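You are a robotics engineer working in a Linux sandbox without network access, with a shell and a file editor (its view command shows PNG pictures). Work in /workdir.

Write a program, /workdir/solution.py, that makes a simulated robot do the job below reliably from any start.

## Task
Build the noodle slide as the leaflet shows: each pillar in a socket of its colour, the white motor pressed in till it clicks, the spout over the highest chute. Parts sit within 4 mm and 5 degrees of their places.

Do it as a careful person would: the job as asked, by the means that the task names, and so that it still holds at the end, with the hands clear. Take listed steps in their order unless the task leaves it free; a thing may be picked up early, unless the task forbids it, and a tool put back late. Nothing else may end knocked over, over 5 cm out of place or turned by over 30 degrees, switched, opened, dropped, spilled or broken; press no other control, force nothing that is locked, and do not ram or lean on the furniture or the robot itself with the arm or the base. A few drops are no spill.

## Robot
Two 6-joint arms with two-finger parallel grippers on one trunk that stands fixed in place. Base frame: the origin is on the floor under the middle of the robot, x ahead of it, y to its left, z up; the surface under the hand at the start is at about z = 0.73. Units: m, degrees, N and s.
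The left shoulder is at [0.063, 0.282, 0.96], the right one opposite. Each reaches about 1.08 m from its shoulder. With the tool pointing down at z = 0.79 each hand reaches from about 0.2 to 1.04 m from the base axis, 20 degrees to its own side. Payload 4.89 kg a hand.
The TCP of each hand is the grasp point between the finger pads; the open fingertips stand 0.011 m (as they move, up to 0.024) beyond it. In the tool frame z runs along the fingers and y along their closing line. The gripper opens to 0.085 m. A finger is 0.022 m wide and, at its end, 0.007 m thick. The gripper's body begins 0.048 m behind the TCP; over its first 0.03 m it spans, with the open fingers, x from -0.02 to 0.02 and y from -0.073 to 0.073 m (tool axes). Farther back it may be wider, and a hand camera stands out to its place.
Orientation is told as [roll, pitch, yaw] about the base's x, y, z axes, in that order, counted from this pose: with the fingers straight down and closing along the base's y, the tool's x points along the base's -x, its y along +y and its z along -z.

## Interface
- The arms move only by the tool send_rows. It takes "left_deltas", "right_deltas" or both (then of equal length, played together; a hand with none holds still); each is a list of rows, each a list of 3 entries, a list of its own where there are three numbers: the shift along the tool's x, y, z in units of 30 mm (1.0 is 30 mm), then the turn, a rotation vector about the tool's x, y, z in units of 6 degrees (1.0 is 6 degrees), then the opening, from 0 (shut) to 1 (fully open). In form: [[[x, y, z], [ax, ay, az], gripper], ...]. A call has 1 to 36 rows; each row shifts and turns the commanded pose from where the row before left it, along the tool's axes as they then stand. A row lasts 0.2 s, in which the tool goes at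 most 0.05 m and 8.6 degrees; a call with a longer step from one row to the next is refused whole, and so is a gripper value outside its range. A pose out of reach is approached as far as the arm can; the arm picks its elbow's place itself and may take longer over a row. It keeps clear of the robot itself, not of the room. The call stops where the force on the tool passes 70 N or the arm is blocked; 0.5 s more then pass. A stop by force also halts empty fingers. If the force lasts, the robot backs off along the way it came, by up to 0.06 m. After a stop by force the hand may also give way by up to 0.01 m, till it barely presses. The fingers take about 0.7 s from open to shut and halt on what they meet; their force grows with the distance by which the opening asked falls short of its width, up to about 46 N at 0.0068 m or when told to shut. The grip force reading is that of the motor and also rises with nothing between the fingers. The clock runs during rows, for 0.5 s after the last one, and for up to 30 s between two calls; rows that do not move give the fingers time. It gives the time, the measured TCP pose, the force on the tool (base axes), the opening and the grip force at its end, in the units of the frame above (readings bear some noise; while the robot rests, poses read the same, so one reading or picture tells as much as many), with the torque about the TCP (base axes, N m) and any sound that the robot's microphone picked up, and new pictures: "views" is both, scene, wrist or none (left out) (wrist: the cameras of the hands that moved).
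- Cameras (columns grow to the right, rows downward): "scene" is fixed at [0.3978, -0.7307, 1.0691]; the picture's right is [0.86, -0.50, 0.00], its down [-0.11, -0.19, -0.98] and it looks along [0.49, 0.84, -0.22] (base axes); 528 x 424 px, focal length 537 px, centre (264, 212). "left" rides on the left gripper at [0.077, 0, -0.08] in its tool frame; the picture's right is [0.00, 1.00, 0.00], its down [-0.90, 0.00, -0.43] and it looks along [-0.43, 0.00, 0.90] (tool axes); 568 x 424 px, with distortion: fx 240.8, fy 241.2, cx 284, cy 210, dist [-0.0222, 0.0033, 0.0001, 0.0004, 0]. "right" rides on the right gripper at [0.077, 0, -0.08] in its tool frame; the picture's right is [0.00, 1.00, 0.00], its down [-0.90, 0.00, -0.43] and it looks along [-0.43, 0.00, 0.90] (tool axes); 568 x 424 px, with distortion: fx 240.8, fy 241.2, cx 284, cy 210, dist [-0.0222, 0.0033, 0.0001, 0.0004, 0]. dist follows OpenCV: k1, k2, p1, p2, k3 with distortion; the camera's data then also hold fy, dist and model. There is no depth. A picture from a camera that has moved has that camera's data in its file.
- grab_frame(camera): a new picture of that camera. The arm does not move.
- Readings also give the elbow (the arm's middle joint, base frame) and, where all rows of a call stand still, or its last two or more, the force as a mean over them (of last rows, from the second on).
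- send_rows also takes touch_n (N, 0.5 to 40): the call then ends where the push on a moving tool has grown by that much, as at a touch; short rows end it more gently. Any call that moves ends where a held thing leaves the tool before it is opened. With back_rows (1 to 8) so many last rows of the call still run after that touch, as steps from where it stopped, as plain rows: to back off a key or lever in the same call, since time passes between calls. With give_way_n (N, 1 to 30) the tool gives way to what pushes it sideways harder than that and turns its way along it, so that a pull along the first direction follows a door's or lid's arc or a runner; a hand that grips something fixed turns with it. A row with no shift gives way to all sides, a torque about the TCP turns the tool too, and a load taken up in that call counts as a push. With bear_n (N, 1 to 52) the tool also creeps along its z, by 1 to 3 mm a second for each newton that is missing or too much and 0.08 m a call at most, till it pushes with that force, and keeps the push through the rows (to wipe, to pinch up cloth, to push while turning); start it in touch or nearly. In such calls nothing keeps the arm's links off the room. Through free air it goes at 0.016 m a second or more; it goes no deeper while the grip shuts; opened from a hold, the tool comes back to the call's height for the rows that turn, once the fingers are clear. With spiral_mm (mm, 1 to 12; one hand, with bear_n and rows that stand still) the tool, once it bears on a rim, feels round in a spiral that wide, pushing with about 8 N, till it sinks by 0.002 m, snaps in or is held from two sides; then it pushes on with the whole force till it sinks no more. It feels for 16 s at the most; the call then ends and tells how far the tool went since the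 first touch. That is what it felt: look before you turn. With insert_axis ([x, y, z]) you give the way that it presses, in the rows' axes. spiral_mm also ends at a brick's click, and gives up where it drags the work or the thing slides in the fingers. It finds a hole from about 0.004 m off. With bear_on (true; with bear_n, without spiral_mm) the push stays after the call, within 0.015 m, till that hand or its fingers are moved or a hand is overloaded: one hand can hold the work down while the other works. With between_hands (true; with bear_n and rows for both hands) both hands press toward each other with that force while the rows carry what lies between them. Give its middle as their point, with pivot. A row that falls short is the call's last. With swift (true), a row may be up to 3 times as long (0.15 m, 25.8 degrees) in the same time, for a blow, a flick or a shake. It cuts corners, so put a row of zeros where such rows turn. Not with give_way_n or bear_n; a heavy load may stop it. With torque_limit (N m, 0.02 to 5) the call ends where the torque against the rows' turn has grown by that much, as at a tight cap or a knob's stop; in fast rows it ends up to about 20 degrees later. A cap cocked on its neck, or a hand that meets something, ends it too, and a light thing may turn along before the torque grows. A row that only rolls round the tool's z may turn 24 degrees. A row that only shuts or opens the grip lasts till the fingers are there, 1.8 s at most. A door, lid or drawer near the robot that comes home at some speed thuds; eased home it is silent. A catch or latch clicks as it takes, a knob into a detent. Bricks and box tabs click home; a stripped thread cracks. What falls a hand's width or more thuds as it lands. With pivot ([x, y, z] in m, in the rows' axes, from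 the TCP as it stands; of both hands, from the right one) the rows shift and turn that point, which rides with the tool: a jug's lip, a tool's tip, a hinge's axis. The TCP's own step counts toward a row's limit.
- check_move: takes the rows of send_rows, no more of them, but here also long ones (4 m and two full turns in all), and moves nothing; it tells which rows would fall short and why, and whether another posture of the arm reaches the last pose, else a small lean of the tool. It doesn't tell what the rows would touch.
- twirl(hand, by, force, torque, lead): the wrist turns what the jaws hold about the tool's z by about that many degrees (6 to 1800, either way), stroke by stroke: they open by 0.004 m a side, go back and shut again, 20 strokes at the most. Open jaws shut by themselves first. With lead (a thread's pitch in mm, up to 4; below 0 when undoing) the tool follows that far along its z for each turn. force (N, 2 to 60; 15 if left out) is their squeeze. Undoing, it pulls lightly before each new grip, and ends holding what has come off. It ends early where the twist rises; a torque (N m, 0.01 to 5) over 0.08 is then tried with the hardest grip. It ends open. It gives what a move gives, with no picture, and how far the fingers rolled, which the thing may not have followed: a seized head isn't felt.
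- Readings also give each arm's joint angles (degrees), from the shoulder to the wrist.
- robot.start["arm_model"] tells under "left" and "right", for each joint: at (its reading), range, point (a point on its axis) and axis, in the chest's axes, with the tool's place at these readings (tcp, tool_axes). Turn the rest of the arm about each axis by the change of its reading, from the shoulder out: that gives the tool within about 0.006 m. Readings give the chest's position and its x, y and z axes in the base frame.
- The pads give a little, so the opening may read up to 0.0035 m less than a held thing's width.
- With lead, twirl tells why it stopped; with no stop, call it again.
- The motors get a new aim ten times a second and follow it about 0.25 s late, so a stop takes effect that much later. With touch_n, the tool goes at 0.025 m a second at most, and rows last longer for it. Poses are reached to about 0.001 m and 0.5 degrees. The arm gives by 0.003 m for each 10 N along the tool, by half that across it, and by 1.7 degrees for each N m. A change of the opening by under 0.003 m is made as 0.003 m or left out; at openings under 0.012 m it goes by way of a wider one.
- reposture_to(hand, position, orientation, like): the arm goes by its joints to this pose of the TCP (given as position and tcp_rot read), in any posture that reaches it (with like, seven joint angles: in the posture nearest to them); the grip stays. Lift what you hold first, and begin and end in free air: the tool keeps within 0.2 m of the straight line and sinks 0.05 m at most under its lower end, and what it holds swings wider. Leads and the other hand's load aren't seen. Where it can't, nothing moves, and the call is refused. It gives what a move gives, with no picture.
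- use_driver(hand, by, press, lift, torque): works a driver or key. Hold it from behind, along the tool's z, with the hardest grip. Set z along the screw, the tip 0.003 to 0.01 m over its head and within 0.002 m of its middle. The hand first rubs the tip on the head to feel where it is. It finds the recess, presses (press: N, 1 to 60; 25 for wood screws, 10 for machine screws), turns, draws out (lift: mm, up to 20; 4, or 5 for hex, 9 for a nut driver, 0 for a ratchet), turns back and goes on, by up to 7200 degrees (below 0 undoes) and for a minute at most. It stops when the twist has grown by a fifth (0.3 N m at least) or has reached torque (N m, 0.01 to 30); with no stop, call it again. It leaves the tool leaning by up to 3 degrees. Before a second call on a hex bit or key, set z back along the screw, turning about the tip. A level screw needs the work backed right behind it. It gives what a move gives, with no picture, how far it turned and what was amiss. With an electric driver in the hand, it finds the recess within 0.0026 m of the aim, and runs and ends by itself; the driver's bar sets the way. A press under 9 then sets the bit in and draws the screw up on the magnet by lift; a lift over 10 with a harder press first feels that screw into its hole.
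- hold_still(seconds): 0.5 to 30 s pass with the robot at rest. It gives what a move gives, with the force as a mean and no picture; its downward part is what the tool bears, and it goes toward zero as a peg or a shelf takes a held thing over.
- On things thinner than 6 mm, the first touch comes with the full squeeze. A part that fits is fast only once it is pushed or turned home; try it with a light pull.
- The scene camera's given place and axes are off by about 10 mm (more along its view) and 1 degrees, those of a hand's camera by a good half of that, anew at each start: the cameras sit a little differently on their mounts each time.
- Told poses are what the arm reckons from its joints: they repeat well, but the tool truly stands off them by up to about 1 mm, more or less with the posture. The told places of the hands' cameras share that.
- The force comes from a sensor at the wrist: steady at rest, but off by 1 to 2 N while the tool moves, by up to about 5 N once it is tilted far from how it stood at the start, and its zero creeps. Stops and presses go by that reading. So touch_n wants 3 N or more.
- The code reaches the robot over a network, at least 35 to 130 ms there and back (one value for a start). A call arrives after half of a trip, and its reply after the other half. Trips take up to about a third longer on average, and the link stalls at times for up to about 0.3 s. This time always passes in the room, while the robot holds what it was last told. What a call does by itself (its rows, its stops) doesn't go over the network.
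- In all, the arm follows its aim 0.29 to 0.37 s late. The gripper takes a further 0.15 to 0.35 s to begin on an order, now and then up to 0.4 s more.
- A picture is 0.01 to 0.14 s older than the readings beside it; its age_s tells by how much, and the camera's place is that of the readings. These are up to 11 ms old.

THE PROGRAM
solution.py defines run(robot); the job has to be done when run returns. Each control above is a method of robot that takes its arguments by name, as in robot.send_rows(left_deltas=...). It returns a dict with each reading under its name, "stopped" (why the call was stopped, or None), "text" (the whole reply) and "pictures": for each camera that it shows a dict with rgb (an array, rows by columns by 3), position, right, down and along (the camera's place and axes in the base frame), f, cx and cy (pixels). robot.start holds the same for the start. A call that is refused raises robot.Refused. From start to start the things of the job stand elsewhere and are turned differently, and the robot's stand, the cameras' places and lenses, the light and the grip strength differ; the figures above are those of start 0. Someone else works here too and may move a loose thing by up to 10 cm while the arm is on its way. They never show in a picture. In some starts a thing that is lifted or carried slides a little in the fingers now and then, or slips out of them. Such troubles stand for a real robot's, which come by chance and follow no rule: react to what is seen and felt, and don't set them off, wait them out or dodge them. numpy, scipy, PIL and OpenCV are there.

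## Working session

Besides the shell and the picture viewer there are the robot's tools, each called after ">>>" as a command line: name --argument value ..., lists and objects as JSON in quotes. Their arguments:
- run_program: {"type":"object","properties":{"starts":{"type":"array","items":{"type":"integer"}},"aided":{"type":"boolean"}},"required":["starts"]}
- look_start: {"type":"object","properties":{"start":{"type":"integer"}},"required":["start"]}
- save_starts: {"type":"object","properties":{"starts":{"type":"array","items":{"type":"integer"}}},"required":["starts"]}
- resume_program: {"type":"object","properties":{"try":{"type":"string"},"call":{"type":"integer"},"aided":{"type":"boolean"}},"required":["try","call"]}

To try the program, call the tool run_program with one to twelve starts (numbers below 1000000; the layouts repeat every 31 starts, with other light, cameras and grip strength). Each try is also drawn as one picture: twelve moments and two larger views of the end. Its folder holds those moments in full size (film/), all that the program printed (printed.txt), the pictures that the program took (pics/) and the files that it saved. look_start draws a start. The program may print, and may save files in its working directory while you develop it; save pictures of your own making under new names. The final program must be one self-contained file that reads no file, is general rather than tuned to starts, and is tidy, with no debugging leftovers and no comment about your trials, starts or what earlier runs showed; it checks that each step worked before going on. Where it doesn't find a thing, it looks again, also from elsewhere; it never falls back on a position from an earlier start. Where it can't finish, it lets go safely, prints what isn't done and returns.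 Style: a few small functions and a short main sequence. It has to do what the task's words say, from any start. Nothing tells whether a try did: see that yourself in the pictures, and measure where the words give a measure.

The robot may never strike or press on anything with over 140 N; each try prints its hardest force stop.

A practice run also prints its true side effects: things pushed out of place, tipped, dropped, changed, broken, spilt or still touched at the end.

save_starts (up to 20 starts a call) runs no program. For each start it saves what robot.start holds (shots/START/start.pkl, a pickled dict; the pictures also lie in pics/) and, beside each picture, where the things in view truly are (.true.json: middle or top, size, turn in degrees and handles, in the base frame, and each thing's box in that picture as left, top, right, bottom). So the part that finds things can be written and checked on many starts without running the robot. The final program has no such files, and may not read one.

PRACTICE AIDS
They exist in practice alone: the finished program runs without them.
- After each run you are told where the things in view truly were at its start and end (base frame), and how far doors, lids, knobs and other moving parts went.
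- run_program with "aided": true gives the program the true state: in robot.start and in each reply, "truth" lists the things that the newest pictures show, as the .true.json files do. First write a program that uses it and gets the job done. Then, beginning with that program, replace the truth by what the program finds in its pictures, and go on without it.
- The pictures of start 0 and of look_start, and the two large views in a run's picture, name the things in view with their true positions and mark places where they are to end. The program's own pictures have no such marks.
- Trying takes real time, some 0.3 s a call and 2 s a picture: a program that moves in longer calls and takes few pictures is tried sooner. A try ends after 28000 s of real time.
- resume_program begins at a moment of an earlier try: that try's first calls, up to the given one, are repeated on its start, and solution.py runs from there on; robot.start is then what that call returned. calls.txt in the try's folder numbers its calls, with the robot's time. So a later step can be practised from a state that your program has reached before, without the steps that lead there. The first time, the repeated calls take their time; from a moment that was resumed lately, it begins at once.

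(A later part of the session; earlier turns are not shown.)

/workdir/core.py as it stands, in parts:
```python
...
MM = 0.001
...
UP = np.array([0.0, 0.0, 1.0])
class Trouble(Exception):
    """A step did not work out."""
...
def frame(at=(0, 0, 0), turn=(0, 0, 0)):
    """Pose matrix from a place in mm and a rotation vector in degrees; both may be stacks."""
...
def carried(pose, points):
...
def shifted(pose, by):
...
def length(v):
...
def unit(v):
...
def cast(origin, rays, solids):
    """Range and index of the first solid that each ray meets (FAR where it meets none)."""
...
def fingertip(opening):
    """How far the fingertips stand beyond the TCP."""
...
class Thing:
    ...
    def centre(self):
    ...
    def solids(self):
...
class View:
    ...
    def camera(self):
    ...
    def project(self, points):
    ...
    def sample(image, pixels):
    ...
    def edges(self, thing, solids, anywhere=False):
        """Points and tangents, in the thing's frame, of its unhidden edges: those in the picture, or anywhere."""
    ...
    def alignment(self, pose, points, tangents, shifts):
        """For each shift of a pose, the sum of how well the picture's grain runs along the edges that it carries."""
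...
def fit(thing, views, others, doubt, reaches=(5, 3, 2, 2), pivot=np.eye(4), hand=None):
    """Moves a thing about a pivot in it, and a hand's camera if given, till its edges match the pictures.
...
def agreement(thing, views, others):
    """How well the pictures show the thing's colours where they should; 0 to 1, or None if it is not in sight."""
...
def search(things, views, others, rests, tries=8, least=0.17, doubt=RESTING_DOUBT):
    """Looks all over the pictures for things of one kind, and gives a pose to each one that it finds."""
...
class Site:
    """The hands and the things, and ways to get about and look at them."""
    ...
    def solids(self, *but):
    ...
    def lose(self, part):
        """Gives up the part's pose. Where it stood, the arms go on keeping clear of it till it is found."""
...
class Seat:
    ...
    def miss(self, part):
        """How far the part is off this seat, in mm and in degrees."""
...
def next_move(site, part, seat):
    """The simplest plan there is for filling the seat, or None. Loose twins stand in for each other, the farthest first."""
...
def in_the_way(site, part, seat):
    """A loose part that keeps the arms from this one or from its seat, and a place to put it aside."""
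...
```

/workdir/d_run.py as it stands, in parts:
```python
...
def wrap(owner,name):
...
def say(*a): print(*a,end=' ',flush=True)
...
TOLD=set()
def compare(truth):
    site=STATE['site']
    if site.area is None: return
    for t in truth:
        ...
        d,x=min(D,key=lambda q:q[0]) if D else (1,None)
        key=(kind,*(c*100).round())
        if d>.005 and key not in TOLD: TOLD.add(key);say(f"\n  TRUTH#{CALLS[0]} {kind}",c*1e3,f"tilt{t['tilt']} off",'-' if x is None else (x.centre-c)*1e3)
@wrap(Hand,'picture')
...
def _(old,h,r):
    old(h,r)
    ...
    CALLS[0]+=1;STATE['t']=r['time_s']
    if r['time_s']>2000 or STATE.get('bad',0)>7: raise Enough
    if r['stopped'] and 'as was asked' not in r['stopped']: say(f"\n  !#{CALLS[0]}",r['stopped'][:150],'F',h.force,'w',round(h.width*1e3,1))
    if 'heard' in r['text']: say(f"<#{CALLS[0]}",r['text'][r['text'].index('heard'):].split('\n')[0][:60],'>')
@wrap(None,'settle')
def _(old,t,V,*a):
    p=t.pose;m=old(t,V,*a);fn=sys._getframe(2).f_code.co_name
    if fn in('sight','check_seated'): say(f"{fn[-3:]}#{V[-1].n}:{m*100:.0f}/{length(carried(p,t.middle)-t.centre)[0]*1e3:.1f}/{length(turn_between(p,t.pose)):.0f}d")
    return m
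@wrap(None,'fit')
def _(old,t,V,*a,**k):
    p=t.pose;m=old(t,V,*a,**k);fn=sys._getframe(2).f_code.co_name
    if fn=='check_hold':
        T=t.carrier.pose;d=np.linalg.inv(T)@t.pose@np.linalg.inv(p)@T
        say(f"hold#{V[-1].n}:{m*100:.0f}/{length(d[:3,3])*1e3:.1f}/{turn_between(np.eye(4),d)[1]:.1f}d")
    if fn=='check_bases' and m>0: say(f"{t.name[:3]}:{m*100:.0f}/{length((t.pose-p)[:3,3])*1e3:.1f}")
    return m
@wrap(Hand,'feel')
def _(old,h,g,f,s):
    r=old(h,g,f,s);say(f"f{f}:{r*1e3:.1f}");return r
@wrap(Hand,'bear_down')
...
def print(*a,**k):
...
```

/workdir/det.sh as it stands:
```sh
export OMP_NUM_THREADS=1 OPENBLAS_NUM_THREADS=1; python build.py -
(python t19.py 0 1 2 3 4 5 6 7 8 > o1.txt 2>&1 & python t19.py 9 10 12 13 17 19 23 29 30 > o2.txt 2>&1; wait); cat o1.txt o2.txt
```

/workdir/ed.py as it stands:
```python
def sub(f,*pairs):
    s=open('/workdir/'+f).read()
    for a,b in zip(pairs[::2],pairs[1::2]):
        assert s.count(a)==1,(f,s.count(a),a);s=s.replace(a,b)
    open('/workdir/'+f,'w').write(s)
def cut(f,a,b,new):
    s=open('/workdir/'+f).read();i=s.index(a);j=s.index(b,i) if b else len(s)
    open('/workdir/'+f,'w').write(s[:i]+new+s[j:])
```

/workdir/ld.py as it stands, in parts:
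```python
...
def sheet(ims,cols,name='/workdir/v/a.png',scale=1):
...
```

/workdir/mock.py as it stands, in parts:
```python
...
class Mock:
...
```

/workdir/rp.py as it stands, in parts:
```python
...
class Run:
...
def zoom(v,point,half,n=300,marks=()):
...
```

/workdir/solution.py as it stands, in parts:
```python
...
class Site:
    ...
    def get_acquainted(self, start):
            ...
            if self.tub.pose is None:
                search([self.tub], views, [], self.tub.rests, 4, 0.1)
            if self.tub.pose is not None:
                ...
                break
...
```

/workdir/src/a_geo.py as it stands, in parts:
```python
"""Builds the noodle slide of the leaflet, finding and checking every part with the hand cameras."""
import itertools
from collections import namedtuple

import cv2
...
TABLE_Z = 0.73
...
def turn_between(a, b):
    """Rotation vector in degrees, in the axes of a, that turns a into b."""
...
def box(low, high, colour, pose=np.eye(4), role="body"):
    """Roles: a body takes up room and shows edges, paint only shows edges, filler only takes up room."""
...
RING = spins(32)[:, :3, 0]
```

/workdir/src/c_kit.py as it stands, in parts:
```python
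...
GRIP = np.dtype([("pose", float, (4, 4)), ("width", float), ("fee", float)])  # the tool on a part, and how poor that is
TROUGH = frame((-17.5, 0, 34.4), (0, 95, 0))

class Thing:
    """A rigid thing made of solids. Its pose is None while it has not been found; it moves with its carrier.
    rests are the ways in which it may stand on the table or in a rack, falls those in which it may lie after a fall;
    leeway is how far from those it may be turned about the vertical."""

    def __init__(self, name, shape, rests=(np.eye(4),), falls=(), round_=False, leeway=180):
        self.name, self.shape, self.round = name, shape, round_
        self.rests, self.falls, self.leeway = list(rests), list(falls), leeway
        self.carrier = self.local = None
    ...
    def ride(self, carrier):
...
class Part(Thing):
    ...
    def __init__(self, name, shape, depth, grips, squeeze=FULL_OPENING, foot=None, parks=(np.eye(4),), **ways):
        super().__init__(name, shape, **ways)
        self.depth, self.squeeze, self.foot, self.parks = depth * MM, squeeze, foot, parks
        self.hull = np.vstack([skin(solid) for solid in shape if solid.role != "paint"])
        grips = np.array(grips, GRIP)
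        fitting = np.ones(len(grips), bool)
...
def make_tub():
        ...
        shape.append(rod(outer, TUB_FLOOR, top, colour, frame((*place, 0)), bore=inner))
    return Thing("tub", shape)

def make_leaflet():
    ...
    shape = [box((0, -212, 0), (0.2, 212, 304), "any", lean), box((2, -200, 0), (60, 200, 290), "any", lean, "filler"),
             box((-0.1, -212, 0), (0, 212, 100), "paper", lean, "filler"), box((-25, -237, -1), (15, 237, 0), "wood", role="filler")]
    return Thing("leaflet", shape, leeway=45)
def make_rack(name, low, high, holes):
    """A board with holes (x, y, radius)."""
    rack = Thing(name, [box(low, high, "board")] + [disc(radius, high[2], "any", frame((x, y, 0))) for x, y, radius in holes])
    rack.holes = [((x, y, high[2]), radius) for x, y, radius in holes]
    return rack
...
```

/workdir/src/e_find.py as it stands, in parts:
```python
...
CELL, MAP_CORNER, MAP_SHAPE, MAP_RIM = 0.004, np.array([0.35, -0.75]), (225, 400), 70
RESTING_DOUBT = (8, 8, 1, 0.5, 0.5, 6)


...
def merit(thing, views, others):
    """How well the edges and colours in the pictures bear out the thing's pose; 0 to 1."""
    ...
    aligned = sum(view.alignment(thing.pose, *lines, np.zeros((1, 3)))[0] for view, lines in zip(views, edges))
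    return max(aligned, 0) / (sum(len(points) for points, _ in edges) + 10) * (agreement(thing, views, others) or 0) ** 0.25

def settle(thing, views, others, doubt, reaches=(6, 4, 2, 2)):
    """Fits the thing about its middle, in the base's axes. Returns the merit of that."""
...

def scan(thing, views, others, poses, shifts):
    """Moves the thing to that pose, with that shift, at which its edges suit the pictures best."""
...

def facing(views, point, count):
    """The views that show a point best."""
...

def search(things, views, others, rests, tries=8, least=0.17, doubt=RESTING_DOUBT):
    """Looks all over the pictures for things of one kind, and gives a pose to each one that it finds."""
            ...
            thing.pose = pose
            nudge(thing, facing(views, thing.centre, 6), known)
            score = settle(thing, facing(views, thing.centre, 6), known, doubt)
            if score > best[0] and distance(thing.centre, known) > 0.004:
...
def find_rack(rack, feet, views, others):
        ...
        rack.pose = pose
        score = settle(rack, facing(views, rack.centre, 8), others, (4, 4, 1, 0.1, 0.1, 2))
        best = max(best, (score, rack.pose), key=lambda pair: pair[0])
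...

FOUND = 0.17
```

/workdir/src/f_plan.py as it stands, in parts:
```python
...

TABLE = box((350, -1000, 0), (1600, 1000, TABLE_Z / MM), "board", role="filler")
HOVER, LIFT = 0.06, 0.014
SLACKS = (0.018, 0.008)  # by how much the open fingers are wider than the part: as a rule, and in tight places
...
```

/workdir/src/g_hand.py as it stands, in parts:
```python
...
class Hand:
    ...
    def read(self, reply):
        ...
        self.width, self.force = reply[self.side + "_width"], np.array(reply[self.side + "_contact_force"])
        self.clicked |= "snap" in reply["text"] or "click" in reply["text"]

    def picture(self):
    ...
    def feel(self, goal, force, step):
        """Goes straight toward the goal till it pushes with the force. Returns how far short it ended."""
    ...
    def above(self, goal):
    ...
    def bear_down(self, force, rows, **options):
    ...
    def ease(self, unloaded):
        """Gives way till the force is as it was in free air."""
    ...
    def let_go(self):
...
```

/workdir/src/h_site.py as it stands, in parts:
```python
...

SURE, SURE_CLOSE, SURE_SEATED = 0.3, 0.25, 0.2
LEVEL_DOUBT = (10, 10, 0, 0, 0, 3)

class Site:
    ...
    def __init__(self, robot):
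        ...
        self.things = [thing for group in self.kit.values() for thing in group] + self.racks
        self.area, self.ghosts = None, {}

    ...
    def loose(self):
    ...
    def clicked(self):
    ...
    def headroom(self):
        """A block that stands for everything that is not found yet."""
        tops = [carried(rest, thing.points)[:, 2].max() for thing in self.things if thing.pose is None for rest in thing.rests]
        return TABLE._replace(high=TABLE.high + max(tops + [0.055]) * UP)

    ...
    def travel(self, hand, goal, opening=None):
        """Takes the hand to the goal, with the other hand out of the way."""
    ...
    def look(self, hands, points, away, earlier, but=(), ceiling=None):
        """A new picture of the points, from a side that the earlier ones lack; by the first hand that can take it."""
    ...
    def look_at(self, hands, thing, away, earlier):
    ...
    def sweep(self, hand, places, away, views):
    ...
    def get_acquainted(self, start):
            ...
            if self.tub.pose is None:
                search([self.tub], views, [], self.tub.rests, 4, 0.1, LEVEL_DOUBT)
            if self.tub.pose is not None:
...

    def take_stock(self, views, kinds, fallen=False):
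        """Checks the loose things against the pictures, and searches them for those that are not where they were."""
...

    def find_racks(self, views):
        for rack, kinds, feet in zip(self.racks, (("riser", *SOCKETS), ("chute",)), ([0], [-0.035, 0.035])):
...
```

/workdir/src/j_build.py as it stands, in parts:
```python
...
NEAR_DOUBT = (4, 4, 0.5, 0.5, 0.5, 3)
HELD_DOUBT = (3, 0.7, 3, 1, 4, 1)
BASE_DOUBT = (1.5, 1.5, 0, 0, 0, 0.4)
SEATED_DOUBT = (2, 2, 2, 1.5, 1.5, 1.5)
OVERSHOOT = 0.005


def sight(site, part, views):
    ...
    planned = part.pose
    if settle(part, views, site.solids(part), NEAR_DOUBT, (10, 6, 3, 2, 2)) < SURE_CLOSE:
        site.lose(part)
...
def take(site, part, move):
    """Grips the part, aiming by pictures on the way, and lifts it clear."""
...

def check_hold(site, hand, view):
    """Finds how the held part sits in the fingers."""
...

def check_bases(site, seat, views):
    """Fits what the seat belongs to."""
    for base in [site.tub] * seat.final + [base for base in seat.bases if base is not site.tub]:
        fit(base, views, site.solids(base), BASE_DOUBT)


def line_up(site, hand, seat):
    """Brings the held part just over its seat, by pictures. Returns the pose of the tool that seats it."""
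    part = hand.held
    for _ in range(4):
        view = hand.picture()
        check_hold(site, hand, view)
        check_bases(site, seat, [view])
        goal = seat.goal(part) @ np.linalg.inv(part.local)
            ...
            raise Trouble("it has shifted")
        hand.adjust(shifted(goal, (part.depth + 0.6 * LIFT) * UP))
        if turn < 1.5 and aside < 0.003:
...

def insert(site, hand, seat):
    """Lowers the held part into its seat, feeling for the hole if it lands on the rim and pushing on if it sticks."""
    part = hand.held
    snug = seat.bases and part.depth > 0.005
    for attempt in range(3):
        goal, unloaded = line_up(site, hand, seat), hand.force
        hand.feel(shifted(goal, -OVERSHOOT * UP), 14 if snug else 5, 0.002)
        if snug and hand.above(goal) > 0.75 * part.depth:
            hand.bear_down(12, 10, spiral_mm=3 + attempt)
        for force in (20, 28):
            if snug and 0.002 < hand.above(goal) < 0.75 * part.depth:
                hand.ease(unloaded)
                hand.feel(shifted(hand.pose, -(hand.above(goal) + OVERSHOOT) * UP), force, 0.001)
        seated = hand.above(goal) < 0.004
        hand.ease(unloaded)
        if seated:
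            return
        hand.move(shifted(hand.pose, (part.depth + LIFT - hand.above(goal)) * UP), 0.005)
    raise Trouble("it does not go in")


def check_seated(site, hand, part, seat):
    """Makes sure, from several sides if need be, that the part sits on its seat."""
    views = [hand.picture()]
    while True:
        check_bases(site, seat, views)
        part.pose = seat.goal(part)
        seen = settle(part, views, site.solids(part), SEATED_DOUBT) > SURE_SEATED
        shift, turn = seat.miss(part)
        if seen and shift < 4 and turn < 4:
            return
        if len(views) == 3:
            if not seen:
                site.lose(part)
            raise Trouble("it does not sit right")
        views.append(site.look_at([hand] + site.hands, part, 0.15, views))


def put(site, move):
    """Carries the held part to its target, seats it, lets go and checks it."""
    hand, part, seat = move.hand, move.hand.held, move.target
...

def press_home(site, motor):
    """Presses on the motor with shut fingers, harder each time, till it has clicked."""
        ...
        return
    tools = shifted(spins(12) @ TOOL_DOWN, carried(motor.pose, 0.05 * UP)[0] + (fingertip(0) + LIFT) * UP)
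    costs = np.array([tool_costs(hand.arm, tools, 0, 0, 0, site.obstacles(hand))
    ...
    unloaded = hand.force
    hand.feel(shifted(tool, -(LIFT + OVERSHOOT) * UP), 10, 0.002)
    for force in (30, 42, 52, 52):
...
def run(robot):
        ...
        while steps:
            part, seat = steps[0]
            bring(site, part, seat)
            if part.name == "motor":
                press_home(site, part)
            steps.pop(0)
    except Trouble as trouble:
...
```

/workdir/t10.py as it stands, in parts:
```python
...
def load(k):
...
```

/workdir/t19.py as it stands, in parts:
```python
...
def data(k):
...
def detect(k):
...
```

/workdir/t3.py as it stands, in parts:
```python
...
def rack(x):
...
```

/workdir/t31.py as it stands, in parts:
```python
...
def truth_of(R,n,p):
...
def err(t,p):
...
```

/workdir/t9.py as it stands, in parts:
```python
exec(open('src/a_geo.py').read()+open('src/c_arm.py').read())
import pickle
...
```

```bash
cd /workdir; cat > /tmp/e1.py <<'EOF'
from ed import *
cut('src/e_find.py','def scan(','def facing(','''def scan(thing, views, others, poses, shifts, count=1):
    """Of a row of poses, each with all the shifts, those at which the thing's edges suit the pictures best."""
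    scores, peaks = np.zeros((len(poses), len(shifts))), []
    for view in views:
        points, tangents = (rows[::len(rows) // 120 + 1] for rows in view.edges(thing, others + thing.solids, anywhere=True))
        scores += [view.alignment(pose, points, tangents, shifts) for pose in poses]
    for _ in range(count):
        best, shift = np.unravel_index(scores.argmax(), scores.shape)
        peaks.append(shifted(poses[best], shifts[shift]))
        scores[max(best - 2, 0):best + 3, length(shifts - shifts[shift]) < 0.004] = -np.inf
    return peaks


def nudge(thing, views, others):
    """Slides and turns the thing a little on the table, to where its edges suit the pictures best."""
    steps = [0] if thing.round and thing.pose[2, 2] > 0.99 else np.arange(-4, 5) * np.degrees(0.003 / thing.size)
    poses = shifted(frame(turn=np.outer(steps, UP)) @ shifted(thing.pose, -thing.centre), thing.centre)
    thing.pose, = scan(thing, views, others, poses, np.mgrid[-20:21:2, -20:21:2, :1].reshape(3, -1).T * MM)


''')
sub('src/f_plan.py','HOVER, LIFT = 0.06, 0.014','HOVER, LIFT = 0.06, 0.026')
cut('src/j_build.py','def check_hold(','def check_bases(','''def check_grip(site, hand):
    if abs(hand.width - hand.span) > 0.008:
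        site.lose(hand.held)
        raise Trouble("it has left the fingers")


def check_hold(site, hand, view, trust=0.06):
    """Finds how the held part sits in the fingers. A slide is believed only if it suits the picture better by the trust."""
    check_grip(site, hand)
    part, others = hand.held, site.solids(hand.held)
    pitched = hand.pose @ frame(turn=np.outer(np.arange(-12, 13), (0, 1, 0))) @ part.local
    slid = scan(part, [view], [], pitched, SLIDES @ hand.pose[:3, :3].T, 4)
    found = []
    for pose, doubt, bonus in [(part.pose, HELD_DOUBT, trust)] + [(pose, SLID_DOUBT, 0) for pose in slid]:
        part.pose = pose
        fit(part, [view], others, doubt, (4, 3, 2, 2), np.linalg.inv(part.local))
        found.append((merit(part, [view], others) + bonus, part.pose))
    part.pose = max(found, key=lambda pair: pair[0])[1]


''')
sub('src/j_build.py','HELD_DOUBT = (3, 0.7, 3, 1, 4, 1)','''HELD_DOUBT, SLID_DOUBT = (2, 0.7, 2, 1, 2, 1), (6, 0.7, 6, 1, 6, 1)
SLIDES = np.mgrid[-21:21.1:0.75, :1, -21:21.1:0.75].reshape(3, -1).T * MM''')
EOF
PYTHONPATH=. python /tmp/e1.py; python build.py -; cat > t35.py <<'EOF'
from t31 import *
for name,ns in(('14',(105,107,117,120,123)),('14',(206,208,211)),('14',(343,345,348,356,367)),('15',(147,149,152,159))):
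    R=Run('014_start'+name);site=R.site;L=None
    for n in ns:
        v=R.view(n);p=R.part;t=truth_of(R,n,p)
        if L is not None: p.local=L
        L0=p.local;check_hold(site,v.hand,v);L=p.local;print(n,p.name[:4],'%.2f'%merit(p,[v],site.solids(p)),err(t,p),((L@np.linalg.inv(L0))[:3,3]*1e3).round(1))
EOF
python t35.py; bash det.sh
```

```text
105 red  0.55 [ 1.4  0.4 -0.1] t2.7/4 [ 2.4 -0.2 13.6]
107 red  0.49 [ 1.   0.5 -0.9] t5.4/6 [-0.3  0.4  0. ]
117 red  0.55 [0.8 0.2 0.1] t0.9/2 [ 0.9 -0.1 -5.9]
120 red  0.54 [0.4 0.3 0.4] t1.0/0 [ 0. -0.  0.]
123 red  0.54 [0.8 0.3 0.5] t4.1/3 [-0.2  0.1  0.3]
206 yell 0.65 [-0.6  0.1  0.6] t0.6/0 [0.8 0.2 2.7]
208 yell 0.57 [-1.   0.3  1.1] t1.6/1 [-0.1  0.  -0.2]
211 yell 0.59 [-0.7  0.4  1.5] t0.8/1 [-0. -0.  0.]
343 blue 0.67 [ 0.4 -0.2  0.1] t0.2/0 [ 1.   0.1 10.4]
345 blue 0.54 [-1.3  1.3 -0.1] t1.9/2 [-0.1 -0.1  0.2]
348 blue 0.50 [-1.1  1.  -0.9] t4.2/4 [-0.3 -0.1  0.4]
356 blue 0.49 [-1.4  0.8 -1.5] t3.7/3 [-0.8 -0.2 -1.2]
367 blue 0.53 [-1.6  1.  -1.5] t4.1/4 [-0.3  0.  -0.1]
147 chut 0.52 [ 0.1 -1.3 -0.1] t0.1/0 [ 0.3 -0.2 -0.3]
149 chut 0.53 [-0.6 -0.6 -0.2] t2.8/3 [ 1.8 -0.   0.5]
152 chut 0.51 [ 0.2  0.2 -0.2] t0.5/1 [ 0. -0.  0.]
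159 chut 0.52 [-0.4 -0.3  0.5] t0.1/0 [ 0.  -0.  -0.1]
0 BAD [] cpu 16
1 BAD [] cpu 16
2 BAD [] cpu 16
3 BAD [] spo28 cpu 16
4 BAD [] cpu 17
5 BAD [] cpu 16
6 BAD [] cpu 17
7 BAD [] cpu 16
8 BAD [] cpu 16
9 BAD [] cpu 16
10 BAD [] cpu 17
12 BAD [] red24 spo29 cpu 16
13 BAD [] cpu 15
17 BAD [] cpu 16
19 BAD ['chu6'] cpu 16
23 BAD [] dis29 cpu 16
29 BAD [] cpu 16
30 BAD [] cpu 15
```

```bash
cd /workdir; cat > t36.py <<'EOF'
from t19 import *
import copy
for k in map(int,sys.argv[1:]):
    V,T,st=data(k);site=Site(Mock(0))
    for t,(n,p) in zip(site.things,pickle.load(open(f'v/lay{k}.pkl','rb'))): t.pose=p
    out=[]
    for kind,g in site.kit.items():
        if kind in('tub','leaflet'): continue
        x=copy.copy(g[0]);x.pose=None;search([x],V,site.solids(),x.rests+x.falls,least=0.0)
        out.append(f"{kind[:3]}{x.merit*100:.0f}/{min(merit(t,facing(V,t.centre,6),site.solids(t)) for t in g)*100:.0f}")
    print(k,*out,flush=True)
EOF
export OMP_NUM_THREADS=1 OPENBLAS_NUM_THREADS=1; python t36.py 0 3 5 12 > o1.txt & python t36.py 23 19 7 30 > o2.txt; wait; cat o1.txt o2.txt
```

```text
0 bla5/50 blu3/58 whi3/58 yel8/56 dis4/66 red11/45 chu5/60 ris47/72 mot42/64 bas39/71 spo34/41
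3 bla7/58 blu4/56 whi4/57 yel11/56 dis12/72 red17/51 chu17/58 ris37/62 mot13/64 bas40/66 spo18/36
5 bla9/47 blu3/44 whi6/53 yel12/53 dis9/77 red5/50 chu17/55 ris3/62 mot3/56 bas53/66 spo3/40
12 bla7/50 blu3/60 whi5/60 yel12/53 dis8/62 red17/34 chu13/60 ris23/65 mot45/63 bas46/69 spo22/30
23 bla2/60 blu3/59 whi5/64 yel11/63 dis16/31 red25/52 chu13/63 ris44/74 mot43/68 bas47/56 spo29/45
19 bla6/54 blu4/60 whi7/56 yel6/57 dis15/74 red5/40 chu15/58 ris17/67 mot17/57 bas52/65 spo3/41
7 bla0/54 blu5/52 whi0/51 yel7/51 dis0/56 red0/51 chu4/65 ris11/67 mot6/55 bas44/58 spo6/41
30 bla5/56 blu4/58 whi17/60 yel12/60 dis8/74 red16/56 chu15/67 ris43/73 mot38/72 bas49/62 spo30/44
```

```bash
cd /workdir; cat > t36.py <<'EOF'
from t19 import *
from rp import zoom,sheet
import copy
ims=[]
for k in map(int,sys.argv[1:]):
    V,T,st=data(k);site=Site(Mock(0))
    for t,(n,p) in zip(site.things,pickle.load(open(f'v/lay{k}.pkl','rb'))): t.pose=p
    for kind in('riser','motor','basket','spout'):
        x=copy.copy(site.kit[kind][0]);x.pose=None;search([x],V,site.solids(),x.rests+x.falls,least=0.0)
        F=facing(V,x.centre,6);E=[len(v.edges(x,site.solids()+x.solids)[0]) for v in F];v=F[int(np.argmax(E))]
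        print(k,kind,'%.2f'%x.merit,x.centre.round(2),'%.2f'%agreement(x,F,site.solids()),E,min((round(length(t.centre-x.centre),3),t.name) for t in site.things))
        ims.append(zoom(v,x.centre,60,300,[(carried(x.pose,v.edges(x,site.solids()+x.solids)[0]),(255,0,255))]))
sheet(ims,4)
EOF
python t36.py 0 23 30
```

```text
0 riser 0.47 [1.1  0.26 0.74] 0.56 [26, 0, 0, 0, 57, 25] (np.float64(0.235), 'leaflet')
0 motor 0.42 [1.09 0.27 0.75] 0.44 [91, 0, 0, 0, 96, 88] (np.float64(0.221), 'leaflet')
0 basket 0.39 [0.83 0.42 0.76] 0.43 [22, 29, 13, 14, 13, 13] (np.float64(0.027), 'chute rack')
0 spout 0.34 [1.13 0.29 0.74] 0.55 [28, 0, 74, 32, 0, 21] (np.float64(0.22), 'leaflet')
23 riser 0.44 [1.15 0.23 0.74] 0.63 [0, 0, 46, 26, 26, 0] (np.float64(0.235), 'leaflet')
23 motor 0.43 [1.15 0.25 0.75] 0.61 [0, 0, 51, 91, 34, 0] (np.float64(0.212), 'leaflet')
23 basket 0.47 [0.89 0.45 0.76] 0.32 [8, 11, 43, 8, 8, 13] (np.float64(0.02), 'chute')
23 spout 0.29 [1.18 0.26 0.74] 0.56 [26, 0, 0, 23, 68, 0] (np.float64(0.221), 'leaflet')
30 riser 0.43 [1.14 0.01 0.74] 0.77 [0, 57, 58, 25, 46, 25] (np.float64(0.177), 'red pillar')
30 motor 0.38 [1.16 0.02 0.75] 0.67 [0, 97, 87, 95, 88, 97] (np.float64(0.19), 'red pillar')
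30 basket 0.49 [0.82 0.25 0.76] 0.28 [13, 49, 47, 13, 27, 15] (np.float64(0.042), 'chute rack')
30 spout 0.30 [1.13 0.02 0.74] 0.67 [0, 66, 66, 42, 63, 39] (np.float64(0.186), 'red pillar')
```

View /workdir/v/a.png

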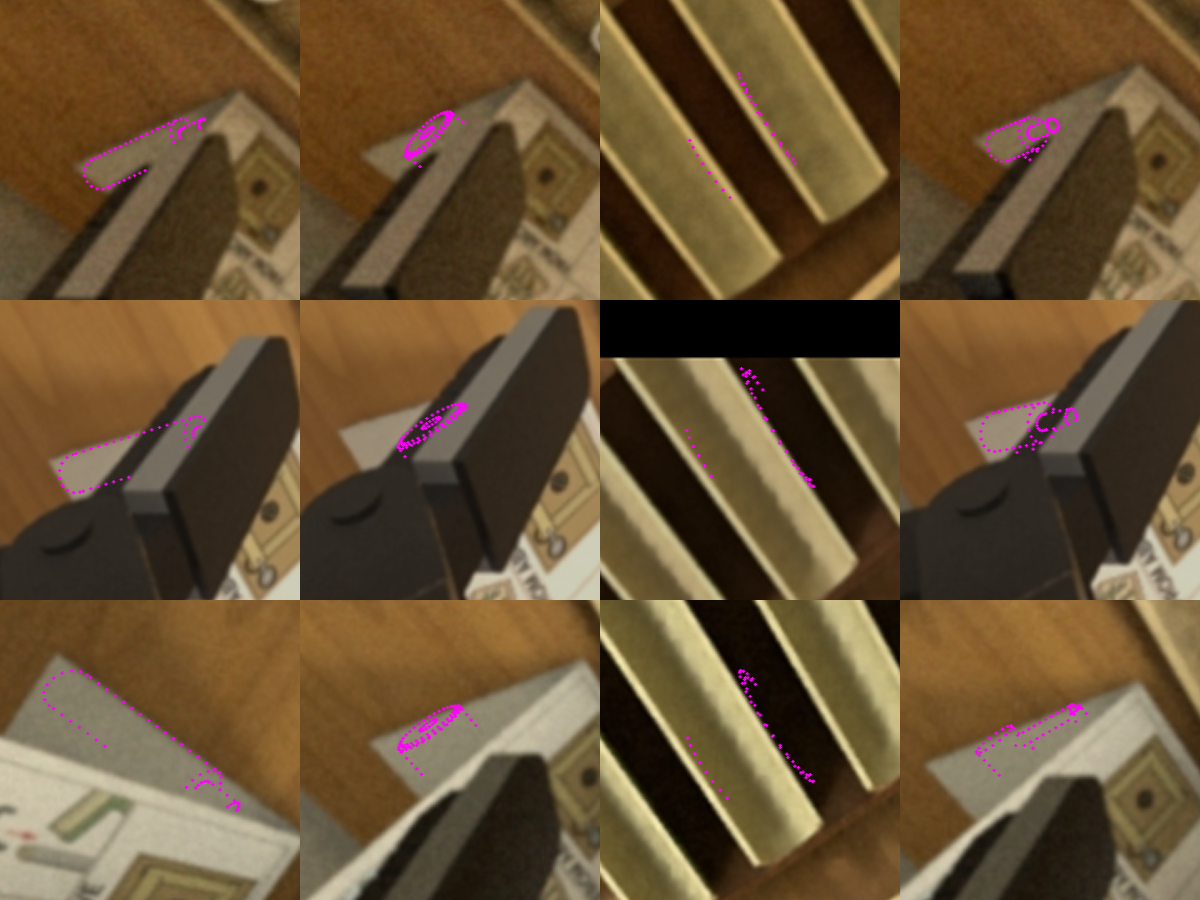

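```bash
cd /workdir; cat > t32.py <<'EOF'
from t19 import *
from rp import zoom,sheet
ims=[]
for k in(30,0,7):
    V,T,st=data(k);site=Site(Mock(0))
    for t,(n,p) in zip(site.things,pickle.load(open(f'v/lay{k}.pkl','rb'))): t.pose=p
    L=site.kit['leaflet'][0]
    for s in(-1,1):
        c=carried(L.pose,np.array([.2,.19*s,.04]))[0];v=facing(V,c,1)[0]
        G=carried(L.pose,np.array([(x,y*s,0) for x in range(0,301,50) for y in(150,212)])*MM)
        ims.append(zoom(v,c,110,400,[(G,(255,0,255)),(carried(L.pose,L.points),(0,255,0))]))
sheet(ims,3)
EOF
python t32.py
```

```text
(no output)
```

View /workdir/v/a.png

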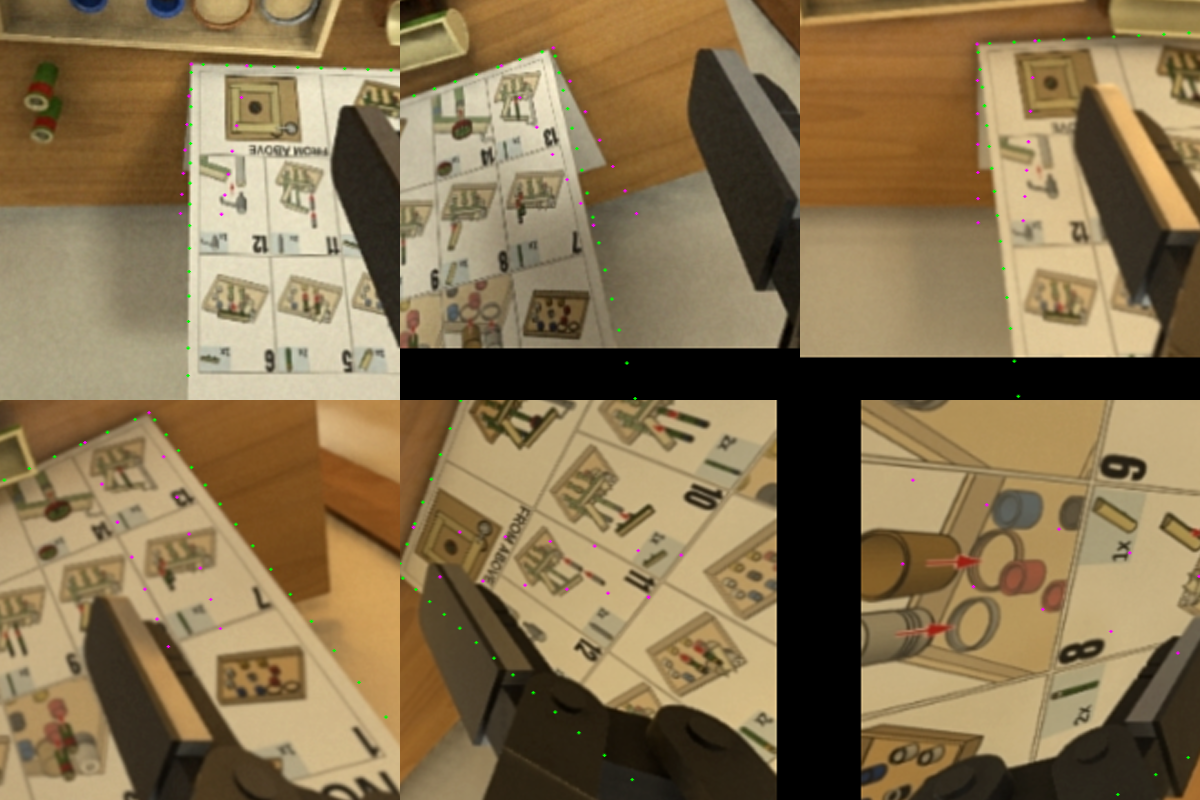

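```bash
cd /workdir; cat > /tmp/e1.py <<'EOF'
from ed import *
sub('src/c_kit.py','''box((-25, -237, -1), (15, 237, 0), "wood", role="filler")]''','''box((-25, -237, -1), (15, 237, 0), "wood", role="filler"),
             box((20, -216, 0), (200, 216, 1), "any", role="filler")]''',
 '''    leeway is how far from those it may be turned about the vertical."""''','''    leeway is how far from those it may be turned about the vertical, doubt how freely a fit may move it there."""''',
 '''falls=(), round_=False, leeway=180):
        self.name, self.shape, self.round = name, shape, round_
''','''falls=(), round_=False, leeway=180, doubt=RESTING_DOUBT):
        self.name, self.shape, self.round, self.doubt = name, shape, round_, doubt
''','return Thing("tub", shape)','return Thing("tub", shape, doubt=LEVEL_DOUBT)',
 '''for x, y, radius in holes])
''','''for x, y, radius in holes],
                 doubt=LEVEL_DOUBT)
''',
 'TROUGH = frame(','RESTING_DOUBT, LEVEL_DOUBT = (8, 8, 1, 0.5, 0.5, 6), (10, 10, 0, 0, 0, 3)  # mm along and degrees about x, y, z\nTROUGH = frame(',
 '''self.foot, self.parks = depth * MM, squeeze, foot, parks
''','''self.foot, self.parks = depth * MM, squeeze, foot, parks
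        self.seat = None
''')
sub('src/e_find.py','RESTING_DOUBT = (8, 8, 1, 0.5, 0.5, 6)\n','FOUND = 0.18\n','\n\nFOUND = 0.17\n','','+ 10) * (agreement','+ 15 * len(views)) * (agreement',
 'tries=8, least=0.17, doubt=RESTING_DOUBT','tries=8, least=FOUND','known, doubt)','known, thing.doubt)','(4, 4, 1, 0.1, 0.1, 2)','rack.doubt')
sub('src/a_geo.py','import itertools\n','import itertools\nimport re\n')
sub('src/g_hand.py','''"snap" in reply["text"] or "click" in reply["text"]''','''bool(re.search("heard.*(snap|click)", reply["text"]))''')
sub('src/h_site.py','SURE, SURE_CLOSE, SURE_SEATED = 0.3, 0.25, 0.2\nLEVEL_DOUBT = (10, 10, 0, 0, 0, 3)','SURE = 0.26',
 'self.area, self.ghosts = None, {}','self.area, self.ghosts, self.unsure = None, {}, []',
 '''"""A block that stands for everything that is not found yet."""
        tops = [carried(rest, thing.points)[:, 2].max() for thing in self.things if thing.pose is None for rest in thing.rests]
''','''"""A block that stands for everything whose place is not known."""
        tops = [carried(rest, thing.points)[:, 2].max() for thing in self.things if thing.pose is None or thing in self.unsure
                for rest in ([thing.local] if thing.carrier is self.tub else thing.rests)]
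''','self.tub.rests, 4, 0.1, LEVEL_DOUBT)','self.tub.rests, 4, 0.1)')
cut('src/h_site.py','    def take_stock(','    def find_racks(','''    def confirm(self, things, views):
        """Fits the things that stand free to the pictures, and forgets those that are not where they were."""
        for thing in things:
            if thing.pose is not None and thing.carrier is None:
                thing.merit = settle(thing, facing(views, thing.centre, 6), self.solids(thing), thing.doubt)
                if thing.merit < SURE:
                    thing.pose = None

    def take_stock(self, views, kinds, fallen=False):
        """Searches the pictures for all things of these kinds whose places they do not bear out."""
        self.confirm([thing for kind in kinds for thing in self.kit[kind]] + self.racks, views)
        for kind in kinds:
            lost = [thing for thing in self.kit[kind] if thing.local is None]
            if lost:
                search(lost, views, self.solids(), lost[0].rests + lost[0].falls * fallen)

    def survey(self, views=(), fallen=False):
        """Looks the whole table over, from new sides each time, until nothing is missing."""
        views = list(views)
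        places = [(x, y) for x, ys in ((0.62, (-0.05, -0.38, 0.2, 0.5)), (0.97, (-0.4, -0.08, 0.5, 0.2))) for y in ys]
        for attempt in range(3):
            for hand in sorted(self.hands, key=lambda hand: -length(hand.pose[:3, 3] - hand.home[:3, 3])):
                self.sweep(hand, places, 0.27, views)
            self.take_stock(views, self.kit, fallen or attempt > 0)
            self.unsure = []
            if all(thing.pose is not None for thing in self.things if thing not in self.racks):
                break
        self.find_racks(views)
        return views

    def lose(self, thing):
        """Gives up the thing's pose. Where it stood, the arms go on keeping clear of it till it is found."""
        self.ghosts[thing] = thing.pose
        if thing.carrier in self.hands:
            self.ghosts[thing] = shifted(thing.pose, (TABLE_Z - 0.001 - thing.pose[2, 3]) * UP)
            thing.carrier.held = None
        thing.pose = None

    def find(self, thing):
        """Looks for a lost thing, first round where it was last and then all over, as others may have moved too."""
        views, self.unsure = [], self.loose()
        if thing in self.ghosts:
            place = carried(self.ghosts[thing], thing.middle)[0]
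            hands = sorted(self.hands, key=lambda hand: length(hand.pose[:3, 3] - place))
            for _ in range(4):
                views.append(self.look(hands, place + 0.08 * RING[::4], 0.22, views))
            thing.pose = self.ghosts[thing]
        self.survey(views, fallen=True)
        if thing.pose is None:
            raise Trouble(f"the {thing.name} is not to be found")

''')
sub('src/j_build.py','< SURE_CLOSE:','< SURE:')
cut('src/j_build.py','def check_bases(','def line_up(','''def check_bases(site, seat, views):
    """Fits what the seat belongs to."""
    if seat.final and settle(site.tub, views, site.solids(site.tub), BASE_DOUBT, (8, 4, 2, 2)) < SURE_TUB:
        site.lose(site.tub)
        raise Trouble("the tub is not where it was")
    for base in seat.bases:
        if base is not site.tub:
            if base.carrier is site.tub:
                base.pose = base.seat.goal(base)
            fit(base, views, site.solids(base), BASE_DOUBT)


''')
cut('src/j_build.py','def insert(','def press_home(','''def insert(site, hand, seat):
    """Lowers the held part into its seat, feeling for the hole if it lands on the rim and pushing on if it sticks."""
    part = hand.held
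    snug = seat.bases and part.depth > 0.005
    for spiral in (4, 6):
        goal, unloaded = line_up(site, hand, seat), hand.force
        hand.feel(shifted(goal, -OVERSHOOT * UP), 14 if snug else 5, 0.002)
        if snug and hand.above(goal) > 0.7 * part.depth:
            hand.bear_down(12, 10, spiral_mm=spiral)
        for force in (20, 28):
            if snug and 0.003 < hand.above(goal) < 0.7 * part.depth:
                hand.ease(unloaded)
                hand.feel(shifted(hand.pose, -(hand.above(goal) + OVERSHOOT) * UP), force, 0.001)
        seated = hand.above(goal) < (max(0.0045, 0.45 * part.depth) if snug else 0.007)
        hand.ease(unloaded)
        if seated:
            return
        hand.move(shifted(hand.pose, (part.depth + LIFT - hand.above(goal)) * UP), 0.005)
    view = site.look([hand], seat.pose[:3, 3] + 0.03 * RING[::4] + 0.03 * UP, 0.2, [hand.picture()])
    check_hold(site, hand, view, trust=0)
    check_bases(site, seat, [view])
    raise Trouble("it does not go in")


def check_seated(site, hand, part, seat):
    """Makes sure, from several sides if need be, that the part sits on its seat."""
    views = [hand.picture()]
    while True:
        part.pose = seat.goal(part)
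        check_bases(site, seat, views)
        part.pose = seat.goal(part)
        seen = settle(part, views, site.solids(part), SEATED_DOUBT) > SURE
        shift, turn = seat.miss(part)
        if seen and shift < 4 and turn < 4:
            return
        if len(views) == 3:
            if not seen:
                site.lose(part)
            raise Trouble("it does not sit right")
        views.append(site.look_at([hand] + site.hands, part, 0.15, views))


def put(site, move):
    """Carries the held part to its target, seats it, lets go and checks it."""
    hand, part, seat = move.hand, move.hand.held, move.target
    site.travel(hand, shifted(move.tool, (part.depth + LIFT) * UP))
    insert(site, hand, seat)
    hand.let_go()
    if not (part.name == "motor" and site.clicked()):
        check_seated(site, hand, part, seat)
    if seat.final:
        if part.name == "motor":
            press_home(site, part)
        part.pose, part.seat = seat.goal(part), seat
        part.ride(site.tub)


def bring(site, part, seat):
    """Gets the part onto the seat, whatever it takes."""
    troubles = []
    while len(troubles) < 8:
        try:
            if part.carrier in site.hands:
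                check_grip(site, part.carrier)
            for thing in (site.tub, part):
                if thing.pose is None:
                    site.find(thing)
            move = next_move(site, part, seat)
            if move is None:
                bring(site, *in_the_way(site, part, seat))
            elif part.carrier is not move.hand:
                take(site, part, move)
            else:
                put(site, move)
                if move.target is seat:
                    return
        except Trouble as trouble:
            troubles.append(trouble)
            part.grips["fee"] += site.dice.uniform(0, 0.5 * len(troubles), len(part.grips))
            print(f"{part.name}: {trouble}; trying again")
    raise Trouble(f"the {part.name} could not be placed")


''')
sub('src/j_build.py','''            part, seat = steps[0]
            bring(site, part, seat)
            if part.name == "motor":
                press_home(site, part)
''','''            bring(site, *steps[0])
''','OVERSHOOT = 0.005','OVERSHOOT = 0.005\nSURE_TUB = 0.15','(part.depth + 0.6 * LIFT)','(part.depth + 0.008)','(fingertip(0) + LIFT) * UP','(fingertip(0) + 0.014) * UP','-(LIFT + OVERSHOOT) * UP','-(0.014 + OVERSHOOT) * UP')
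cut('d_run.py',"@wrap(None,'settle')","@wrap(Hand,'feel')",'''@wrap(None,'settle')
def _(old,t,V,*a):
    p=t.pose;m=old(t,V,*a);fn=sys._getframe(2).f_code.co_name
    if fn in('sight','check_seated'): say(f"{fn[-3:]}#{V[-1].n}:{m*100:.0f}/{length(carried(p,t.middle)-t.centre)[0]*1e3:.1f}/{length(turn_between(p,t.pose)):.0f}d")
    if fn=='check_bases': say(f"tub:{m*100:.0f}/{length((t.pose-p)[:3,3])*1e3:.1f}")
    return m
@wrap(None,'fit')
def _(old,t,V,*a,**k):
    p=t.pose;m=old(t,V,*a,**k);fn=sys._getframe(2).f_code.co_name
    if fn=='check_bases' and m>0: say(f"{t.name[:3]}:{m*100:.0f}/{length((t.pose-p)[:3,3])*1e3:.1f}")
    return m
@wrap(None,'check_hold')
def _(old,site,h,v,**k):
    t=h.held;p=t.local;old(site,h,v,**k);d=t.local@np.linalg.inv(p);a=turn_between(np.eye(4),d)[1]
    say(f"{'SLID' if length(d[:3,3])>.003 or abs(a)>2 else 'hold'}#{v.n}:{merit(t,[v],site.solids(t))*100:.0f}/{length(d[:3,3])*1e3:.1f}/{a:.1f}d");compare(LOG[-1]['truth'] or [],True)
''')
sub('d_run.py','def compare(truth):','def compare(truth,held=False):',"        if d>.005 and key not in TOLD:","        if d>(.003 if held else .005) and key not in TOLD and held==(x is not None and x.carrier in site.hands):",
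 "if r['time_s']>2000 or STATE.get('bad',0)>7: raise Enough","if r['time_s']>1900 or STATE.get('bad',0)>4: raise Enough")
EOF
PYTHONPATH=. python /tmp/e1.py; python build.py -; cat > t30.py <<'EOF'
from rp import *
rng=np.random.default_rng(0);rows=[];tub=[]
for name in('0','14','2','6','15'):
    R=Run('014_start'+name);site=R.site;ns=sorted(R.log);seen=set()
    for k,n in enumerate(ns[:-1]):
        e=R.log[n]
        if e['part'] is None or e['fn'] not in('check_seated','take','line_up') or (e['part'],e['fn']) in seen: continue
        seen.add((e['part'],e['fn']));v=R.view(n);p=R.part;others=site.solids(p);P=p.pose
        if e['fn']!='take':
            T=site.tub.pose;a=settle(site.tub,[v],site.solids(site.tub),BASE_DOUBT,(8,4,2,2));c=len(v.edges(site.tub,site.solids())[0]);site.tub.pose=shifted(T,.03*RING[rng.integers(32)]);b=settle(site.tub,[v],site.solids(site.tub),BASE_DOUBT,(8,4,2,2));tub.append((a,b,c));site.tub.pose=T
        if e['fn']=='line_up': continue
        if e['fn']=='check_seated':
            q=R.log[ns[k+1]]['things'][e['part']]
            if q[0] is None: continue
        for j in range(4):
            p.pose=P if j==0 else shifted(P,rng.uniform(.015,.04)*RING[rng.integers(32)])
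            if j and p.name=='chute': p.pose=P@frame((0,rng.choice([-1,1])*rng.uniform(15,30),0))
            s=settle(p,[v],others,(3,3,3,2,2,2),(8,5,3,2,2))
            if j and length(p.centre-carried(P,p.middle)[0])<.008: continue
            rows.append((j==0,s))
A=np.array(rows);t=A[:,0]>0;print('true',np.percentile(A[t,1],[0,2,10,50]),'false',np.percentile(A[~t,1],[50,90,98,100]));print(np.percentile(tub,[0,5,50,95,100],axis=0))
EOF
python t30.py; bash det.sh
```

```text
true [0.4  0.41 0.47 0.55] false [0.05 0.15 0.2  0.29]
[[  0.     0.    38.  ]
 [  0.44   0.   292.7 ]
 [  0.69   0.02 559.  ]
 [  0.78   0.06 782.1 ]
 [  0.79   0.09 917.  ]]
0 BAD [] cpu 15
1 BAD [] chu29 cpu 16
2 BAD [] spo32 cpu 15
3 BAD [] spo23 cpu 16
4 BAD [] cpu 16
5 BAD [] lea26 cpu 17
6 BAD [] cpu 17
7 BAD [] cpu 17
8 BAD [] cpu 17
9 BAD [] red31 cpu 15
10 BAD [] cpu 17
12 BAD ['red368'] lea20 red-- spo26 cpu 16
13 BAD [] cpu 15
17 BAD [] spo31 cpu 15
19 BAD ['chu6'] red32 cpu 16
23 BAD [] dis23 cpu 16
29 BAD [] cpu 16
30 BAD [] cpu 16
```

```bash
cd /workdir; cat > t32.py <<'EOF'
from t19 import *
from rp import zoom,sheet
site,V,T=detect(12);ims=[]
for t in T:
    if t.name=='red pillar' and min(length(t.centre-x.centre) for x in site.kit['red'] if x.pose is not None)>.01:
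        x=site.kit['red'][1];x.pose=t.pose;F=facing(V,x.centre,6);print(x.centre,merit(x,F,site.solids(x)),agreement(x,F,site.solids(x)))
        for v in F: ims.append(zoom(v,x.centre,60,260,[(carried(x.pose,v.edges(x,site.solids())[0]),(255,0,255))]))
sheet(ims,6)
EOF
python t32.py; sed -i 's/print(np.percentile(tub.*$/print(sorted(np.round(tub,2).tolist())[:10])/; s/if e\[.fn.\]==.line_up.: continue/if j0: continue/; s/^rng=/j0=0;rng=/' t30.py; sed -i 's/^j0=0/j0=1/; s/^A=np.array(rows).*;print(sorted/print(sorted/' t30.py; python t30.py
```

```text
12 BAD ['red368'] lea20 red-- spo26 cpu 17
[ 0.99 -0.24  0.76] 0.18684874915055255 0.27962163196575357
[[0.0, 0.0, 38.0], [0.0, 0.0, 46.0], [0.37, 0.09, 398.0], [0.42, 0.0, 408.0], [0.42, 0.0, 414.0], [0.42, 0.03, 259.0], [0.48, 0.06, 281.0], [0.5, 0.05, 470.0], [0.5, 0.08, 337.0], [0.51, 0.07, 353.0]]
```

View /workdir/v/a.png

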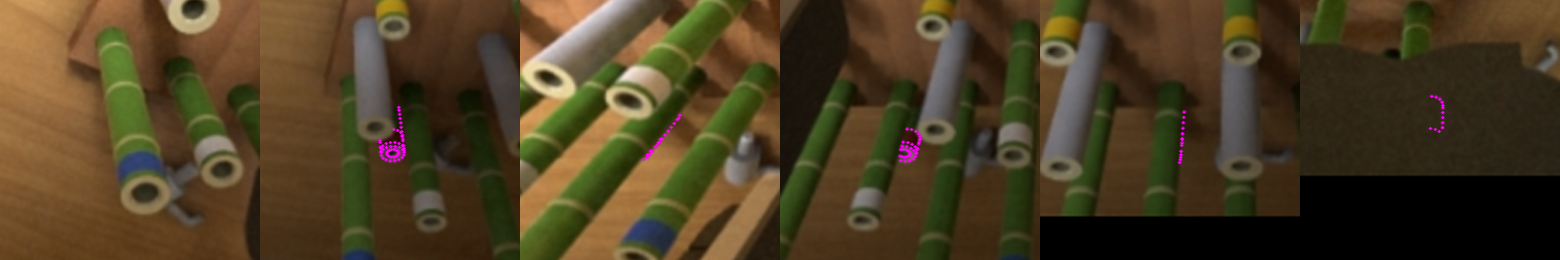

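```bash
cd /workdir; cat > /tmp/e1.py <<'EOF'
from ed import *
cut('src/e_find.py','def facing(','def search(','''def facing(views, thing, others, count=6):
    """The views that show a thing best."""
    points = carried(thing.pose, thing.points[::len(thing.points) // 12])

    def clarity(view):
        eye, (pixels, depth) = view.camera[:3, 3], view.project(points)
        shown = view.sample(view.open, pixels) * (cast(eye, unit(points - eye), [TABLE] + others)[0] > length(points - eye) - 0.01)
        return np.mean((0.1 + shown) / depth / (1 + (length(pixels - view.centre) / 250) ** 4))
    return sorted(views, key=clarity, reverse=True)[:count]


''')
sub('src/e_find.py','''            nudge(thing, facing(views, thing.centre, 6), known)
            score = settle(thing, facing(views, thing.centre, 6), known, thing.doubt)''','''            clear = facing(views, thing, known)
            nudge(thing, clear, known)
            score = settle(thing, clear, known, thing.doubt)''','facing(views, rack.centre, 8)','facing(views, rack, others, 8)')
sub('src/h_site.py','''                thing.merit = settle(thing, facing(views, thing.centre, 6), self.solids(thing), thing.doubt)''','''                others = self.solids(thing)
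                thing.merit = settle(thing, facing(views, thing, others), others, thing.doubt)''','SURE = 0.26','SURE = 0.3')
sub('src/f_plan.py','TABLE = box((350, -1000, 0), (1600, 1000, TABLE_Z / MM), "board", role="filler")\n','')
sub('src/c_kit.py','TROUGH = frame(','TABLE = box((350, -1000, 0), (1600, 1000, TABLE_Z / MM), "board", role="filler")\nTROUGH = frame(')
sub('src/j_build.py','''    if seat.final and settle(site.tub, views, site.solids(site.tub), BASE_DOUBT, (8, 4, 2, 2)) < SURE_TUB:
        site.lose(site.tub)''','''    tub, others = site.tub, site.solids(site.tub)
    if seat.final and agreement(tub, views, others) and settle(tub, views, others, BASE_DOUBT, (8, 4, 2, 2)) < SURE_TUB:
        site.lose(tub)''','''        if base is not site.tub:
            if base.carrier is site.tub:''','''        if base is not tub:
            if base.carrier is tub:''')
EOF
PYTHONPATH=. python /tmp/e1.py; bash det.sh; python build.py d_run.py
```

```text
0 BAD [] cpu 18
1 BAD [] cpu 18
2 BAD [] spo32 cpu 17
3 BAD [] spo23 cpu 17
4 BAD [] cpu 18
5 BAD [] lea29 chu31 cpu 19
6 BAD [] cpu 19
7 BAD [] cpu 19
8 BAD [] cpu 18
9 BAD [] red30 cpu 18
10 BAD [] cpu 18
12 BAD ['red368'] lea20 red-- spo29 cpu 17
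13 BAD [] cpu 17
17 BAD [] cpu 17
19 BAD [] red32 cpu 18
23 BAD [] dis21 cpu 18
29 BAD [] cpu 17
30 BAD [] cpu 17
1677 lines
```

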